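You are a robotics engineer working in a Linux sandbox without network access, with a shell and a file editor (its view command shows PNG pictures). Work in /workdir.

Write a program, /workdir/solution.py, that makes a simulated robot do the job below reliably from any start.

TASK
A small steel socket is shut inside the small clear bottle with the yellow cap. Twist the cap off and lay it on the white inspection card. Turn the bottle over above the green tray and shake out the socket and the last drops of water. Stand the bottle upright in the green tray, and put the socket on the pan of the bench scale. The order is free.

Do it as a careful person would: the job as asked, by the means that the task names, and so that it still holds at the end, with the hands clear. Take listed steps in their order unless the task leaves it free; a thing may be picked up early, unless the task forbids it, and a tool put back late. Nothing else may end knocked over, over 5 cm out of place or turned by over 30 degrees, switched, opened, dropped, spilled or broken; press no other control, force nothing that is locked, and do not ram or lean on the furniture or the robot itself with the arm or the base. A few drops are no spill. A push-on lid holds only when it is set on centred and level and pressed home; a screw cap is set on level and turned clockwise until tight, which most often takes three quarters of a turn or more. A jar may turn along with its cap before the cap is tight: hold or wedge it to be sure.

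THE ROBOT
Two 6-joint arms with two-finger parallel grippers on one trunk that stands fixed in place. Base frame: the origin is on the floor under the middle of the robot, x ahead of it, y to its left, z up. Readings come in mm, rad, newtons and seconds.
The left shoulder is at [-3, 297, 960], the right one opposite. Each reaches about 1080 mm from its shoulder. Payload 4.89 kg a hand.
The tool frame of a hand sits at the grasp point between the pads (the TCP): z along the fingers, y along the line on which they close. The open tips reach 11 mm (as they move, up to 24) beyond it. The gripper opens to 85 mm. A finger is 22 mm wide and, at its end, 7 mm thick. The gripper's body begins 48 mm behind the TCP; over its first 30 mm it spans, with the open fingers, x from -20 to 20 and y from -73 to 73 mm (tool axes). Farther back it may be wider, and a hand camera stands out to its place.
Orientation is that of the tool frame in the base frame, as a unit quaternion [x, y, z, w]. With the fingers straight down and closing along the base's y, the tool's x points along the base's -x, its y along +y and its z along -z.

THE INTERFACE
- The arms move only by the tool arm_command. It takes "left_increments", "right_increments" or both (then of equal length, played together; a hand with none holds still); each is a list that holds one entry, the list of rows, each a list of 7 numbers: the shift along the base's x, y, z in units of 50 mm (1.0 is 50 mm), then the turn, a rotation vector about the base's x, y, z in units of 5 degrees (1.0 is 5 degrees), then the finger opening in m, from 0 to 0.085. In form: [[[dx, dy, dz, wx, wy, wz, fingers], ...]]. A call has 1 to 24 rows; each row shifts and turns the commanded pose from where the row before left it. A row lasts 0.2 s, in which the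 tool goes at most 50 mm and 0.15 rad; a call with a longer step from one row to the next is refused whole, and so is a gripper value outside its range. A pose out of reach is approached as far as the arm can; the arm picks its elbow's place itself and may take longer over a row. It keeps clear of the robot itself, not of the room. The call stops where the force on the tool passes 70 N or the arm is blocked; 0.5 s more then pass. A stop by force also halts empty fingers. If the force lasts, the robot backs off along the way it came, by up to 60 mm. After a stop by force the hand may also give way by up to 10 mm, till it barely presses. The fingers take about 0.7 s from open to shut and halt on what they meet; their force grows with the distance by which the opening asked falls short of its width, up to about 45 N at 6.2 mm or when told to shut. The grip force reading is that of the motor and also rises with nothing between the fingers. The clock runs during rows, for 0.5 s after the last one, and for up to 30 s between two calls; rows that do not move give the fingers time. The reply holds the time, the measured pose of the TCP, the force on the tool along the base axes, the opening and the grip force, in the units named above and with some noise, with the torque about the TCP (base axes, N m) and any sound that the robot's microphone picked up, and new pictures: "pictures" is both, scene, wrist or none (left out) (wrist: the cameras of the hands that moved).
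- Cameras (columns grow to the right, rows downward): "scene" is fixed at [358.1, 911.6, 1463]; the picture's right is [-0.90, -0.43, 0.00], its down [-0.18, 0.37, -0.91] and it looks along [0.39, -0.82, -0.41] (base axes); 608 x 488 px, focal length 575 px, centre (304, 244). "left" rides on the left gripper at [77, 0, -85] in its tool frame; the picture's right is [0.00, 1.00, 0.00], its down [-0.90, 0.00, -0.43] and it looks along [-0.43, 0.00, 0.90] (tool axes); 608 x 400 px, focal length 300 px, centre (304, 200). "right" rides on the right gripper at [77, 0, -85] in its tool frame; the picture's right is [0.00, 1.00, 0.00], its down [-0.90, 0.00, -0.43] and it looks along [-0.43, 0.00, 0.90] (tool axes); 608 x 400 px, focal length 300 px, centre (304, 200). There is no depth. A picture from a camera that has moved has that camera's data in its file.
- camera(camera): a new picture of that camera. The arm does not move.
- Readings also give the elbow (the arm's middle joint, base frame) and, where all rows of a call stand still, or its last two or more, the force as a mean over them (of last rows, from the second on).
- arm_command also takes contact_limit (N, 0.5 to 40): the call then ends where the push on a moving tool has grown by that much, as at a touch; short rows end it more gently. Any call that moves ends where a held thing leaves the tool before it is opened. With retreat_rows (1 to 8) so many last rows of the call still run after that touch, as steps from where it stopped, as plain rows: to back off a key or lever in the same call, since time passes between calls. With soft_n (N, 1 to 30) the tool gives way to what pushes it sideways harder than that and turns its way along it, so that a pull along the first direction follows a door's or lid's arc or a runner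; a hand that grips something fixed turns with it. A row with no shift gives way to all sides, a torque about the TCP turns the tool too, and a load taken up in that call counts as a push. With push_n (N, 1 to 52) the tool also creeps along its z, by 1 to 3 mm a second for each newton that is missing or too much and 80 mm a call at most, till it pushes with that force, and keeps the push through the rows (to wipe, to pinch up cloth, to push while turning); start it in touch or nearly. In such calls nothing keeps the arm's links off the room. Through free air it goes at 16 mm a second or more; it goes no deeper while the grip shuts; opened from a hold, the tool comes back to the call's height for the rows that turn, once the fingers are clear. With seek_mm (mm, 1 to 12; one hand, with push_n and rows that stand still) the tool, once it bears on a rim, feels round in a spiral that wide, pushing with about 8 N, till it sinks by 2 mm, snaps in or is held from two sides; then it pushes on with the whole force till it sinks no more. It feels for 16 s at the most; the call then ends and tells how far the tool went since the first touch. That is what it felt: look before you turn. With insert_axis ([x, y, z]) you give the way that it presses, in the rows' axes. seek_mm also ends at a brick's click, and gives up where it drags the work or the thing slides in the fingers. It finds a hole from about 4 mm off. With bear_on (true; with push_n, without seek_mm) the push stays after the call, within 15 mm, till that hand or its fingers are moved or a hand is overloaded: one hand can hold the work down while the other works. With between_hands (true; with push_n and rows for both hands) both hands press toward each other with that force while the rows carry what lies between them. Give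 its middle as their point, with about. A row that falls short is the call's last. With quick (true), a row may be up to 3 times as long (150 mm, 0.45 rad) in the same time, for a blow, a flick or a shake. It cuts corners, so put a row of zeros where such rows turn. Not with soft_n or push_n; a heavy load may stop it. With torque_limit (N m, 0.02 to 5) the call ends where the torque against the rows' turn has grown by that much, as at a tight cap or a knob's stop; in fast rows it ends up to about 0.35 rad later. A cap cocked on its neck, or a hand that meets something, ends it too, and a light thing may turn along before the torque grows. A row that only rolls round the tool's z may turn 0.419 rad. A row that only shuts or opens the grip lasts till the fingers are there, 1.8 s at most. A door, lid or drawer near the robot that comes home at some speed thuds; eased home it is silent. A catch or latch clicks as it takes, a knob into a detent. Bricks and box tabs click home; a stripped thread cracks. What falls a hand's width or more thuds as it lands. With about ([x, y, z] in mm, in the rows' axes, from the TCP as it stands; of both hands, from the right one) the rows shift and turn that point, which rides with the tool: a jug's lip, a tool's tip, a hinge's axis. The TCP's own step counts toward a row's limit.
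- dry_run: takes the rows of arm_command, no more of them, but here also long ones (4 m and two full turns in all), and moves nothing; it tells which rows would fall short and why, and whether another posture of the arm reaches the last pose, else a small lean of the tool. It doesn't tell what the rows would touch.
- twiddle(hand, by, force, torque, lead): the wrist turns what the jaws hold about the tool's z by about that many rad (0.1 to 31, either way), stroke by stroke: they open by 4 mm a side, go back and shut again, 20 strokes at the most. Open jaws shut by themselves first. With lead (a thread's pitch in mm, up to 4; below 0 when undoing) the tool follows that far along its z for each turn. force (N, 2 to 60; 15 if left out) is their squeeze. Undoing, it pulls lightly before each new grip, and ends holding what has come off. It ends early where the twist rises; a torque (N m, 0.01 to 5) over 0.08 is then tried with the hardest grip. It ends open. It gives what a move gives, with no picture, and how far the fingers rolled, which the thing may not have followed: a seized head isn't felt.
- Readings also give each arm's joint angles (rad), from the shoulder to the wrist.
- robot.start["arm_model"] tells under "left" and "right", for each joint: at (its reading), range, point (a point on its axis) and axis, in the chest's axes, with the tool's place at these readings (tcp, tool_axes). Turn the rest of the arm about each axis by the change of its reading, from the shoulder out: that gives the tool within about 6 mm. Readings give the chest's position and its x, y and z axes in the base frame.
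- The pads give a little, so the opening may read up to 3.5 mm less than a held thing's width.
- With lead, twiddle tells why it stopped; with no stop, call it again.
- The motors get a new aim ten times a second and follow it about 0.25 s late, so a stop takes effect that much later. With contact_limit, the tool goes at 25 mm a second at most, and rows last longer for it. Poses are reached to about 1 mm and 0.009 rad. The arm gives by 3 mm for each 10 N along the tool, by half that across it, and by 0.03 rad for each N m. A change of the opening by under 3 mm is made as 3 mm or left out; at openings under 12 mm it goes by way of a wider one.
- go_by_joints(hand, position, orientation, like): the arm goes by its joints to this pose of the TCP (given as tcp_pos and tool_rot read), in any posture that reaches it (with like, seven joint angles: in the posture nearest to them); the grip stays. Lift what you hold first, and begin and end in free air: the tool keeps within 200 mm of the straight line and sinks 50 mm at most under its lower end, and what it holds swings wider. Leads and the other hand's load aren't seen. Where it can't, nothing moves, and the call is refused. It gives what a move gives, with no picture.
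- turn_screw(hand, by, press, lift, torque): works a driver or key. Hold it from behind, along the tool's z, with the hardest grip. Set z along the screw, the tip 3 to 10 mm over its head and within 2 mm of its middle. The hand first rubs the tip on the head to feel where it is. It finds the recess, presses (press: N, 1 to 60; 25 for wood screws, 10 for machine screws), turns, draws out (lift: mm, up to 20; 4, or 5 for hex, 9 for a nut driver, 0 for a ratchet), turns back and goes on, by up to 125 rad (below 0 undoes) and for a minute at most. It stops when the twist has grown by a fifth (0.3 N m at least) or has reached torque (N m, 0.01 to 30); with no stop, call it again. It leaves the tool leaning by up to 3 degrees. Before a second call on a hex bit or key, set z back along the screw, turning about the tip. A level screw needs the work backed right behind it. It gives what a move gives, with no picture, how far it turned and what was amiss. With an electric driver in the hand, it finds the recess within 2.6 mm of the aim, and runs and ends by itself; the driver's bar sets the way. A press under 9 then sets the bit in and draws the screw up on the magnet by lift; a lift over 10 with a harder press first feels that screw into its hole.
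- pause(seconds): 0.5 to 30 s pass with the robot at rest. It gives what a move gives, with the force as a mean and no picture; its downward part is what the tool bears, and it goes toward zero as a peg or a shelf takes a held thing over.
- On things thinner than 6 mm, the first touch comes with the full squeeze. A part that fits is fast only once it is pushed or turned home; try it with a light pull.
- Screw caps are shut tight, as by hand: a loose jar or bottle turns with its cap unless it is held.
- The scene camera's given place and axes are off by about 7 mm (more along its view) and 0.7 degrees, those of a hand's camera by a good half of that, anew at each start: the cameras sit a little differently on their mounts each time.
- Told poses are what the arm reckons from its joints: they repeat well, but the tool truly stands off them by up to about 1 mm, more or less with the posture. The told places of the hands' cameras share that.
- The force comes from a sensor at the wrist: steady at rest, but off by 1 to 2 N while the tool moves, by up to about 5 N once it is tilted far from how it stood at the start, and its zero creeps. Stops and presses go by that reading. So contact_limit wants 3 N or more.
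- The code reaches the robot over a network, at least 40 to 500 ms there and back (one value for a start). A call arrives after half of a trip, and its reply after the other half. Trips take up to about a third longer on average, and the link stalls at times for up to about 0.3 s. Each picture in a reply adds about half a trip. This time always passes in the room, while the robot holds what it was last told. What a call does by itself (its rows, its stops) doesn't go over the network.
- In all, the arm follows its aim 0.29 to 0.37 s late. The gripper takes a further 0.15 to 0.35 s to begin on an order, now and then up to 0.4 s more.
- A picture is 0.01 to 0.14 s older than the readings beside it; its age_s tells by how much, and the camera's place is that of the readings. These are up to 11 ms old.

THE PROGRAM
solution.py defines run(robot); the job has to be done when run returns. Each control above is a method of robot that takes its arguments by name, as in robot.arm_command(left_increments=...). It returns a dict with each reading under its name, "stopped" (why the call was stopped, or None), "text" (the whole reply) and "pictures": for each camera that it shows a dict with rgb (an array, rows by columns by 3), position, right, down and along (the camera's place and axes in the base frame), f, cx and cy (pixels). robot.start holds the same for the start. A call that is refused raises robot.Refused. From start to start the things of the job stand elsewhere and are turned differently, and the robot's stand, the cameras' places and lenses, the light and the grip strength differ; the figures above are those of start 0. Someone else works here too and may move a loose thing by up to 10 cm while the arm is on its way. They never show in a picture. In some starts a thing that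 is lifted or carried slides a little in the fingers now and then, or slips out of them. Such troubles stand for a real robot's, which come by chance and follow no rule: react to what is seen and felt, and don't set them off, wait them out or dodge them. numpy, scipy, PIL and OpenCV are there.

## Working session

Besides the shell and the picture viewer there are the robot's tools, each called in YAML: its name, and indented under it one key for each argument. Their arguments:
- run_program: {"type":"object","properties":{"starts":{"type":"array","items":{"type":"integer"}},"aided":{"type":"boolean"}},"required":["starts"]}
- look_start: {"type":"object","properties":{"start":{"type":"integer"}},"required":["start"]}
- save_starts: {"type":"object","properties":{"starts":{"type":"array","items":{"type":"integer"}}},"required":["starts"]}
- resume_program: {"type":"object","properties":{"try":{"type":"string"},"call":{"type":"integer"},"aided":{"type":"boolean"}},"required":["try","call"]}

Start 0 reads:
time: 0.0
left_tcp_pos: [373.0, 107.4, 1247.0]
left_tool_rot: [0.0, 1.0, 0.0, 0.0]
left_wrist_force: [0.0, 0.0, 0.0]
left_wrist_torque: [0.0, 0.0, 0.0]
left_grip_width: 85.1
left_grip_force: 0.0
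left_joint angles: [0.476, -0.131, 0.0, 1.422, 1.293, 1.571, 0.476]
left_elbow: [8.1, 439.0, 1381.0]
right_tcp_pos: [354.5, -157.5, 1315.4]
right_tool_rot: [0.0, 1.0, 0.002, 0.0]
right_wrist_force: [0.0, 0.0, 0.0]
right_wrist_torque: [0.0, 0.0, 0.0]
right_grip_width: 85.1
right_grip_force: 0.1
right_joint angles: [0.379, -0.183, 0.0, 1.279, 1.096, 1.567, 0.38]
right_elbow: [-14.9, -442.0, 1378.1]
chest position: [-0.0, -0.2, 960.0]
chest axes: [[1.0, 0.0, 0.0], [0.0, 1.0, 0.0], [0.0, 0.0, 1.0]]
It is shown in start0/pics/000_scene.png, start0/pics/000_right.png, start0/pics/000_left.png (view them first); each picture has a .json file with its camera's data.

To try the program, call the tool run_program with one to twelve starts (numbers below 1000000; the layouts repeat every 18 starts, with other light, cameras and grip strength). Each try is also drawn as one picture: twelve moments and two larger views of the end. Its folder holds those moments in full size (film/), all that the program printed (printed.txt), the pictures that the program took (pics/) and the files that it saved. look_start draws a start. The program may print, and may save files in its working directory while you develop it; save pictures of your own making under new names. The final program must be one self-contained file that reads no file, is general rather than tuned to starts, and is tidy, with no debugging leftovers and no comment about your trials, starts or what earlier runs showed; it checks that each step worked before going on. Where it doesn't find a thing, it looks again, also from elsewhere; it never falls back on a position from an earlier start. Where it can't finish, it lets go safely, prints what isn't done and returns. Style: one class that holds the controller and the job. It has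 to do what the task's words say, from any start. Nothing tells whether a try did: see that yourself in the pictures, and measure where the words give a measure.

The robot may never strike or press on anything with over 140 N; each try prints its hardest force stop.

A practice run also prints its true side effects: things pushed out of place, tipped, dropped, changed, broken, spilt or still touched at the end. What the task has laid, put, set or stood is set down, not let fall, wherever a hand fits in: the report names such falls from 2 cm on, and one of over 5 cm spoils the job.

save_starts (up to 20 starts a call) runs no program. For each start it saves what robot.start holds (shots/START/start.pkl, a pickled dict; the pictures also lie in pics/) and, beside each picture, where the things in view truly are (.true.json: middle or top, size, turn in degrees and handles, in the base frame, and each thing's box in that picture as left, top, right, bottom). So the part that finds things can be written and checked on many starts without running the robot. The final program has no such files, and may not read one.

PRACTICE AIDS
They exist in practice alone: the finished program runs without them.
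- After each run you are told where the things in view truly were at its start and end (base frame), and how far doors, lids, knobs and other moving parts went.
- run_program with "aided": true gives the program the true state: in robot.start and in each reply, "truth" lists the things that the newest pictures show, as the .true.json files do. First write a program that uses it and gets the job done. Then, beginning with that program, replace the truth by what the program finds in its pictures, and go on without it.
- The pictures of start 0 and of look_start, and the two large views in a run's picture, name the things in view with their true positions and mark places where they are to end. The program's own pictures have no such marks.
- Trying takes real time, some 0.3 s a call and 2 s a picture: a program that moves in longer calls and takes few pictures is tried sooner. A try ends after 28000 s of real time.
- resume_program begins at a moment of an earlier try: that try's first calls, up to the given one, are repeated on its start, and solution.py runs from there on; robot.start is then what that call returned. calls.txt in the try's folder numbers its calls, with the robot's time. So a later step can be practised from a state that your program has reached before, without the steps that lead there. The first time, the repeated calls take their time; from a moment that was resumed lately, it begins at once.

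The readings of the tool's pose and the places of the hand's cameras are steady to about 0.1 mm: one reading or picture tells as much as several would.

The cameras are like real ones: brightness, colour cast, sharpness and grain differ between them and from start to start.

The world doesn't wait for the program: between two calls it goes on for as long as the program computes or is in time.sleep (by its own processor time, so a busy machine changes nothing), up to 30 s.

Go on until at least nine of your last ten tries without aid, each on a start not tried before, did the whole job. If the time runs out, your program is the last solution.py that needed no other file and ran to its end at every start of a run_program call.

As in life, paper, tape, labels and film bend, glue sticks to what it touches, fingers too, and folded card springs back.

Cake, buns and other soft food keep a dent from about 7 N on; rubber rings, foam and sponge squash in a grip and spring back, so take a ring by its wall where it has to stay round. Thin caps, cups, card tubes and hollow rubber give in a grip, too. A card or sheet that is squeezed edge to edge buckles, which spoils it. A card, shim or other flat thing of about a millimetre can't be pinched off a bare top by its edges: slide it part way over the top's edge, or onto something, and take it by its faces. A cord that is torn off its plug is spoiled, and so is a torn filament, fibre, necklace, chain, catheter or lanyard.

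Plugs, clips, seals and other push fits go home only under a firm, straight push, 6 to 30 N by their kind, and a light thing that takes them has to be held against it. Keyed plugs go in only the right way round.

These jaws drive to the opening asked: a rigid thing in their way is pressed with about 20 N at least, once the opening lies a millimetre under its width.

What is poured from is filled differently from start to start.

```bash
cd /workdir; ls -laR . | head -50; cat start0/pics/*.json; nproc; free -g; python3 -c "import cv2, scipy, numpy; print(cv2.__version__, scipy.__version__, numpy.__version__)"
```

```text
.:
total 16
drwxr-xr-x  4 agent agent 4096 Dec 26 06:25 .
drwxr-xr-x 22 root  root  4096 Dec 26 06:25 ..
drwxr-xr-x  2 agent agent 4096 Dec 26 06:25 pics
drwxr-xr-x  3 agent agent 4096 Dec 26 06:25 start0

./pics:
total 8
drwxr-xr-x 2 agent agent 4096 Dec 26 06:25 .
drwxr-xr-x 4 agent agent 4096 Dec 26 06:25 ..

./start0:
total 12
drwxr-xr-x 3 agent agent 4096 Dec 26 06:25 .
drwxr-xr-x 4 agent agent 4096 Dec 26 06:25 ..
drwxr-xr-x 2 agent agent 4096 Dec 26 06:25 pics

./start0/pics:
total 1080
drwxr-xr-x 2 agent agent   4096 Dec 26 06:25 .
drwxr-xr-x 3 agent agent   4096 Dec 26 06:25 ..
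-rw-r--r-- 1 agent agent    194 Jan  1  1970 000_left.json
-rw-r--r-- 1 agent agent 330203 Jan  1  1970 000_left.png
-rw-r--r-- 1 agent agent    191 Jan  1  1970 000_right.json
-rw-r--r-- 1 agent agent 385319 Jan  1  1970 000_right.png
-rw-r--r-- 1 agent agent    197 Jan  1  1970 000_scene.json
-rw-r--r-- 1 agent agent 363243 Jan  1  1970 000_scene.png
{"position": [296.0, 107.8, 1331.5], "right": [-0.0002, 1.0, -0.0012], "down": [0.9028, 0.0007, 0.4301], "along": [0.4301, -0.001, -0.9028], "f": 299.6, "cx": 304.0, "cy": 200.0, "age_s": 0.024}{"position": [277.7, -158.1, 1400.5], "right": [0.0, 1.0, 0.0019], "down": [0.9029, -0.0008, 0.4298], "along": [0.4298, 0.0017, -0.9029], "f": 299.6, "cx": 304.0, "cy": 200.0, "age_s": 0.022}{"position": [358.1, 911.6, 1463.0], "right": [-0.9017, -0.4324, 0.0], "down": [-0.1761, 0.3673, -0.9133], "along": [0.3949, -0.8235, -0.4073], "f": 574.7, "cx": 304.0, "cy": 244.0, "age_s": 0.058}2
               total        used        free      shared  buff/cache   available
Mem:               3           0           3           0           0           3
Swap:              0           0           0
4.12.0 1.16.1 2.3.5
```

View /workdir/start0/pics/000_scene.png

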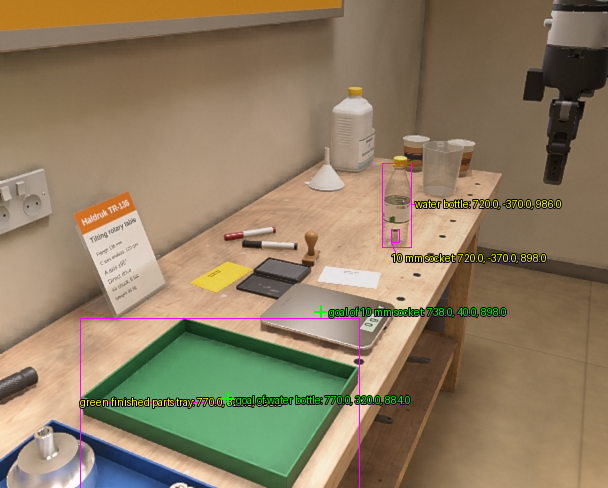

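View /workdir/start0/pics/000_left.png

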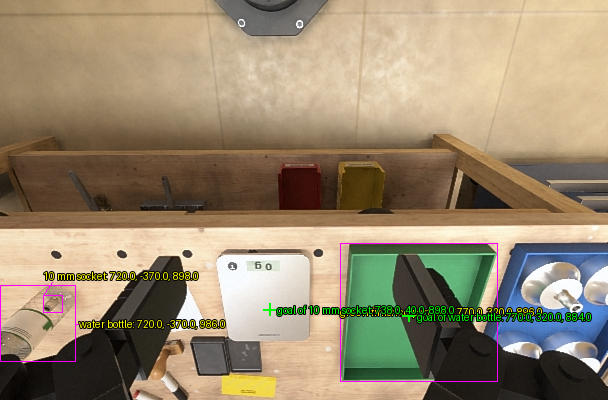

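View /workdir/start0/pics/000_right.png

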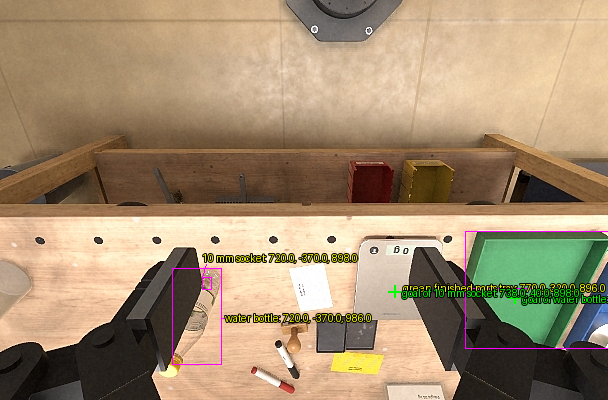

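save_starts:
  starts: [0,1,2,3,4,5,6,7,8,9,10,11,12,13,14,15,16,17]

```text
shots/0: start.pkl, pics/000_scene.true.json, pics/000_right.true.json, pics/000_left.true.json
shots/1: start.pkl, pics/000_scene.true.json, pics/000_right.true.json, pics/000_left.true.json
shots/2: start.pkl, pics/000_scene.true.json, pics/000_right.true.json, pics/000_left.true.json
shots/3: start.pkl, pics/000_scene.true.json, pics/000_right.true.json, pics/000_left.true.json
shots/4: start.pkl, pics/000_scene.true.json, pics/000_right.true.json, pics/000_left.true.json
shots/5: start.pkl, pics/000_scene.true.json, pics/000_right.true.json, pics/000_left.true.json
shots/6: start.pkl, pics/000_scene.true.json, pics/000_right.true.json, pics/000_left.true.json
shots/7: start.pkl, pics/000_scene.true.json, pics/000_right.true.json, pics/000_left.true.json
shots/8: start.pkl, pics/000_scene.true.json, pics/000_right.true.json, pics/000_left.true.json
shots/9: start.pkl, pics/000_scene.true.json, pics/000_right.true.json, pics/000_left.true.json
shots/10: start.pkl, pics/000_scene.true.json, pics/000_right.true.json, pics/000_left.true.json
shots/11: start.pkl, pics/000_scene.true.json, pics/000_right.true.json, pics/000_left.true.json
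shots/12: start.pkl, pics/000_scene.true.json, pics/000_right.true.json, pics/000_left.true.json
shots/13: start.pkl, pics/000_scene.true.json, pics/000_right.true.json, pics/000_left.true.json
shots/14: start.pkl, pics/000_scene.true.json, pics/000_right.true.json, pics/000_left.true.json
shots/15: start.pkl, pics/000_scene.true.json, pics/000_right.true.json, pics/000_left.true.json
shots/16: start.pkl, pics/000_scene.true.json, pics/000_right.true.json, pics/000_left.true.json
shots/17: start.pkl, pics/000_scene.true.json, pics/000_right.true.json, pics/000_left.true.json
```

```bash
cd /workdir; ls -R shots/0; cat shots/0/pics/000_scene.true.json; echo; cat shots/0/pics/000_right.true.json; echo; python3 -c "
import pickle,pprint
s=pickle.load(open('shots/0/start.pkl','rb'))
for k,v in s.items():
    if k=='pictures':
        for c,p in v.items(): print(c,{a:(b if a!='rgb' else b.shape) for a,b in p.items()})
    else: print(k, ':', v)
"
```

```text
shots/0:
pics
start.pkl

shots/0/pics:
000_left.json
000_left.png
000_left.true.json
000_right.json
000_right.png
000_right.true.json
000_scene.json
000_scene.png
000_scene.true.json
{"time_s": 0.0, "things": [{"name": "water bottle", "centre": [720.0, -370.0, 986.0], "size": [64.0, 64.0, 213.0], "yaw": 0.0, "tilt": 0, "foot_top_z": [880.0, 1093.0], "box": [382, 163, 411, 247]}, {"name": "card", "top": [748.0, -140.0, 882.0], "size": [70.0, 70.0], "yaw": -83.0}, {"name": "green finished parts tray", "centre": [770.0, 320.0, 896.0], "size": [340.0, 250.0, 32.0], "yaw": 0.0, "tilt": 0, "foot_top_z": [880.0, 912.0], "box": [80, 318, 359, 488]}, {"name": "green finished parts tray inside", "top": [770.0, 320.0, 884.0], "size": [330.0, 240.0], "yaw": 0.0}, {"name": "10 mm socket", "centre": [720.0, -370.0, 898.0], "size": [18.0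, 18.0, 28.0], "yaw": 0.0, "tilt": 0, "foot_top_z": [884.0, 912.0], "box": [391, 229, 399, 242]}, {"name": "bench scale pan", "top": [738.0, 40.0, 898.0], "size": [146.0, 140.0], "yaw": -90.0}]}
{"time_s": 0.0, "things": [{"name": "water bottle", "centre": [720.0, -370.0, 986.0], "size": [64.0, 64.0, 213.0], "yaw": 0.0, "tilt": 0, "foot_top_z": [880.0, 1093.0], "box": [172, 268, 221, 364]}, {"name": "card", "top": [748.0, -140.0, 882.0], "size": [70.0, 70.0], "yaw": -83.0}, {"name": "green finished parts tray", "centre": [770.0, 320.0, 896.0], "size": [340.0, 250.0, 32.0], "yaw": 0.0, "tilt": 0, "foot_top_z": [880.0, 912.0], "box": [465, 231, 608, 348]}, {"name": "green finished parts tray inside", "top": [770.0, 320.0, 884.0], "size": [330.0, 240.0], "yaw": 0.0}, {"name": "10 mm socket", "centre": [720.0, -370.0, 898.0], "size": [18.0, 18.0, 28.0], "yaw": 0.0, "tilt": 0, "foot_top_z": [884.0, 912.0], "box": [202, 277, 211, 289]}, {"name": "bench scale pan", "top": [738.0, 40.0, 898.0], "size": [146.0, 140.0], "yaw": -90.0}]}
stopped : None
text : time: 0.0
left_tcp_pos: [373.0, 107.4, 1247.0]
left_tool_rot: [0.0, 1.0, 0.0, 0.0]
left_wrist_force: [0.0, 0.0, 0.0]
left_wrist_torque: [0.0, 0.0, 0.0]
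left_grip_width: 85.1
left_grip_force: 0.0
left_joint angles: [0.476, -0.131, 0.0, 1.422, 1.293, 1.571, 0.476]
left_elbow: [8.1, 439.0, 1381.0]
right_tcp_pos: [354.5, -157.5, 1315.4]
right_tool_rot: [0.0, 1.0, 0.002, 0.0]
right_wrist_force: [0.0, 0.0, 0.0]
right_wrist_torque: [0.0, 0.0, 0.0]
right_grip_width: 85.1
right_grip_force: 0.1
right_joint angles: [0.379, -0.183, 0.0, 1.279, 1.096, 1.567, 0.38]
right_elbow: [-14.9, -442.0, 1378.1]
chest position: [-0.0, -0.2, 960.0]
chest axes: [[1.0, 0.0, 0.0], [0.0, 1.0, 0.0], [0.0, 0.0, 1.0]]
time : 0.0
left_tcp_pos : [373.0, 107.4, 1247.0]
left_tool_rot : [0.0, 1.0, 0.0, 0.0]
left_wrist_force : [0.0, 0.0, 0.0]
left_wrist_torque : [0.0, 0.0, 0.0]
left_grip_width : 85.1
left_grip_force : 0.0
left_joint angles : [0.476, -0.131, 0.0, 1.422, 1.293, 1.571, 0.476]
left_elbow : [8.1, 439.0, 1381.0]
right_tcp_pos : [354.5, -157.5, 1315.4]
right_tool_rot : [0.0, 1.0, 0.002, 0.0]
right_wrist_force : [0.0, 0.0, 0.0]
right_wrist_torque : [0.0, 0.0, 0.0]
right_grip_width : 85.1
right_grip_force : 0.1
right_joint angles : [0.379, -0.183, 0.0, 1.279, 1.096, 1.567, 0.38]
right_elbow : [-14.9, -442.0, 1378.1]
chest position : [-0.0, -0.2, 960.0]
chest axes : [[1.0, 0.0, 0.0], [0.0, 1.0, 0.0], [0.0, 0.0, 1.0]]
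scene {'position': array([ 358.1,  911.6, 1463. ]), 'right': array([-0.9017, -0.4324,  0.    ]), 'down': array([-0.1761,  0.3673, -0.9133]), 'along': array([ 0.3949, -0.8235, -0.4073]), 'f': 574.7, 'cx': 304.0, 'cy': 244.0, 'age_s': 0.058, 'rgb': (488, 608, 3)}
right {'position': array([ 277.7, -158.1, 1400.5]), 'right': array([0.    , 1.    , 0.0019]), 'down': array([ 9.029e-01, -8.000e-04,  4.298e-01]), 'along': array([ 0.4298,  0.0017, -0.9029]), 'f': 299.6, 'cx': 304.0, 'cy': 200.0, 'age_s': 0.022, 'rgb': (400, 608, 3)}
left {'position': array([ 296. ,  107.8, 1331.5]), 'right': array([-2.0e-04,  1.0e+00, -1.2e-03]), 'down': array([9.028e-01, 7.000e-04, 4.301e-01]), 'along': array([ 0.4301, -0.001 , -0.9028]), 'f': 299.6, 'cx': 304.0, 'cy': 200.0, 'age_s': 0.024, 'rgb': (400, 608, 3)}
arm_model : {'left': {'at': [0.477, -0.13073, 0.0, 1.42297, 1.29259, 1.57062, 0.47717], 'range': [[-2.96706, 2.96706], [-1.65806, 1.95477], [0.0, 0.0], [0.03491, 2.86234], [-1.15192, 4.76475], [-2.96706, 2.96706], [-3.05433, 3.05433]], 'point': [[60.0, 420.0, 0.0], [-3.4, 297.4, 0.0], [-3.4, 297.4, 0.0], [7.6, 439.2, 421.4], [342.4, 266.1, 529.1], [284.1, 153.3, 529.1], [373.0, 107.4, 429.2]], 'axis': [[0.0, 0.0, -1.0], [0.4592, 0.8883, 0.0], [0.0, 0.0, 0.0], [0.4592, 0.8883, 0.0], [-0.4592, -0.8883, 0.0], [0.8883, -0.4592, 0.0003], [-0.0002, 0.0002, 1.0]], 'slides': [False, False, False, False, False, False, False], 'tcp': [373.0, 107.3, 287.1], 'tool_axes': [[-1.0, 0.0, -0.0002], [0.0, 1.0, -0.0002], [0.0002, -0.0002, -1.0]]}, 'right': {'at': [0.37961, -0.18413, 0.0, 1.2788, 1.09537, 1.56818, 0.37996], 'range': [[-2.96706, 2.96706], [-1.65806, 1.95477], [0.0, 0.0], [0.03491, 2.86234], [-1.15192, 4.76475], [-2.96706, 2.96706], [-3.05433, 3.05433]], 'point': [[60.0, -420.0, 0.0], [8.9,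 -291.8, 0.0], [8.9, -291.8, 0.0], [-14.9, -442.3, 417.8], [308.7, -313.2, 597.5], [261.7, -195.3, 597.5], [354.5, -158.0, 497.6]], 'axis': [[0.0, 0.0, 1.0], [-0.3705, 0.9288, 0.0], [0.0, 0.0, 0.0], [-0.3705, 0.9288, 0.0], [0.3705, -0.9288, 0.0], [-0.9288, -0.3705, -0.0007], [-0.0004, 0.0027, -1.0]], 'slides': [False, False, False, False, False, False, False], 'tcp': [354.5, -157.6, 355.5], 'tool_axes': [[-1.0, 0.0004, 0.0004], [0.0004, 1.0, 0.0027], [-0.0004, 0.0027, -1.0]]}}
```

```bash
cd /workdir; cat > tools_dump.py <<'E'
import json,pickle,sys,glob,numpy as np,cv2
for i in range(18):
    s=pickle.load(open(f'shots/{i}/start.pkl','rb'))
    th={}
    for c in ['scene','left','right']:
        for t in json.load(open(f'shots/{i}/pics/000_{c}.true.json'))['things']:
            th[t['name']]=t
    print(i,'L',s['left_tcp_pos'],s['left_tool_rot'],'R',s['right_tcp_pos'],s['right_tool_rot'],'chest',s['chest position'], 'cam',s['pictures']['scene']['position'],s['pictures']['scene']['f'],s['pictures']['left']['f'],s['pictures']['right']['f'])
    for n,t in th.items():
        print('    ',n,t.get('centre',t.get('top')),t['size'],t['yaw'],t.get('foot_top_z',''))
E
python3 tools_dump.py
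python3 - <<'E'
import pickle,numpy as np,cv2
for g in range(3):
    ims=[pickle.load(open(f'/workdir/shots/{i}/start.pkl','rb'))['pictures']['scene']['rgb'] for i in range(g*6,g*6+6)]
    m=np.vstack([np.hstack(ims[:3]),np.hstack(ims[3:])])
    cv2.imwrite(f'/tmp/m{g}.png',m[:,:,::-1])
E
```

```text
0 L [373.0, 107.4, 1247.0] [0.0, 1.0, 0.0, 0.0] R [354.5, -157.5, 1315.4] [0.0, 1.0, 0.002, 0.0] chest [-0.0, -0.2, 960.0] cam [ 358.1  911.6 1463. ] 574.7 299.6 299.6
     water bottle [720.0, -370.0, 986.0] [64.0, 64.0, 213.0] 0.0 [880.0, 1093.0]
     card [748.0, -140.0, 882.0] [70.0, 70.0] -83.0 
     green finished parts tray [770.0, 320.0, 896.0] [340.0, 250.0, 32.0] 0.0 [880.0, 912.0]
     green finished parts tray inside [770.0, 320.0, 884.0] [330.0, 240.0] 0.0 
     10 mm socket [720.0, -370.0, 898.0] [18.0, 18.0, 28.0] 0.0 [884.0, 912.0]
     bench scale pan [738.0, 40.0, 898.0] [146.0, 140.0] -90.0 
1 L [452.3, 143.2, 1204.1] [0.0, 1.0, 0.0, 0.0] R [490.3, -272.0, 1252.1] [0.0, 1.0, 0.001, 0.0] chest [0.0, -0.1, 959.9] cam [ 885.   -32.5 2087.5] 547.0 299.6 299.6
     water bottle [720.0, -370.0, 986.0] [64.0, 64.0, 213.0] 0.0 [880.0, 1093.0]
     card [737.0, -244.0, 882.0] [70.0, 70.0] -55.0 
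     green finished parts tray [798.0, 296.0, 896.0] [340.0, 250.0, 32.0] 168.0 [880.0, 912.0]
     green finished parts tray inside [798.0, 296.0, 884.0] [330.0, 240.0] 168.0 
     10 mm socket [720.0, -370.0, 898.0] [18.0, 18.0, 28.0] 0.0 [884.0, 912.0]
     bench scale pan [738.0, 40.0, 898.0] [146.0, 140.0] -90.0 
     lid [720.0, -370.0, 1090.0] [32.0, 32.0, 13.0] 0.0 [1083.0, 1096.0]Traceback (most recent call last):
  File "/workdir/tools_dump.py", line 10, in <module>
    print('    ',n,t.get('centre',t.get('top')),t['size'],t['yaw'],t.get('foot_top_z',''))
                                                ~^^^^^^^^
KeyError: 'size'
```

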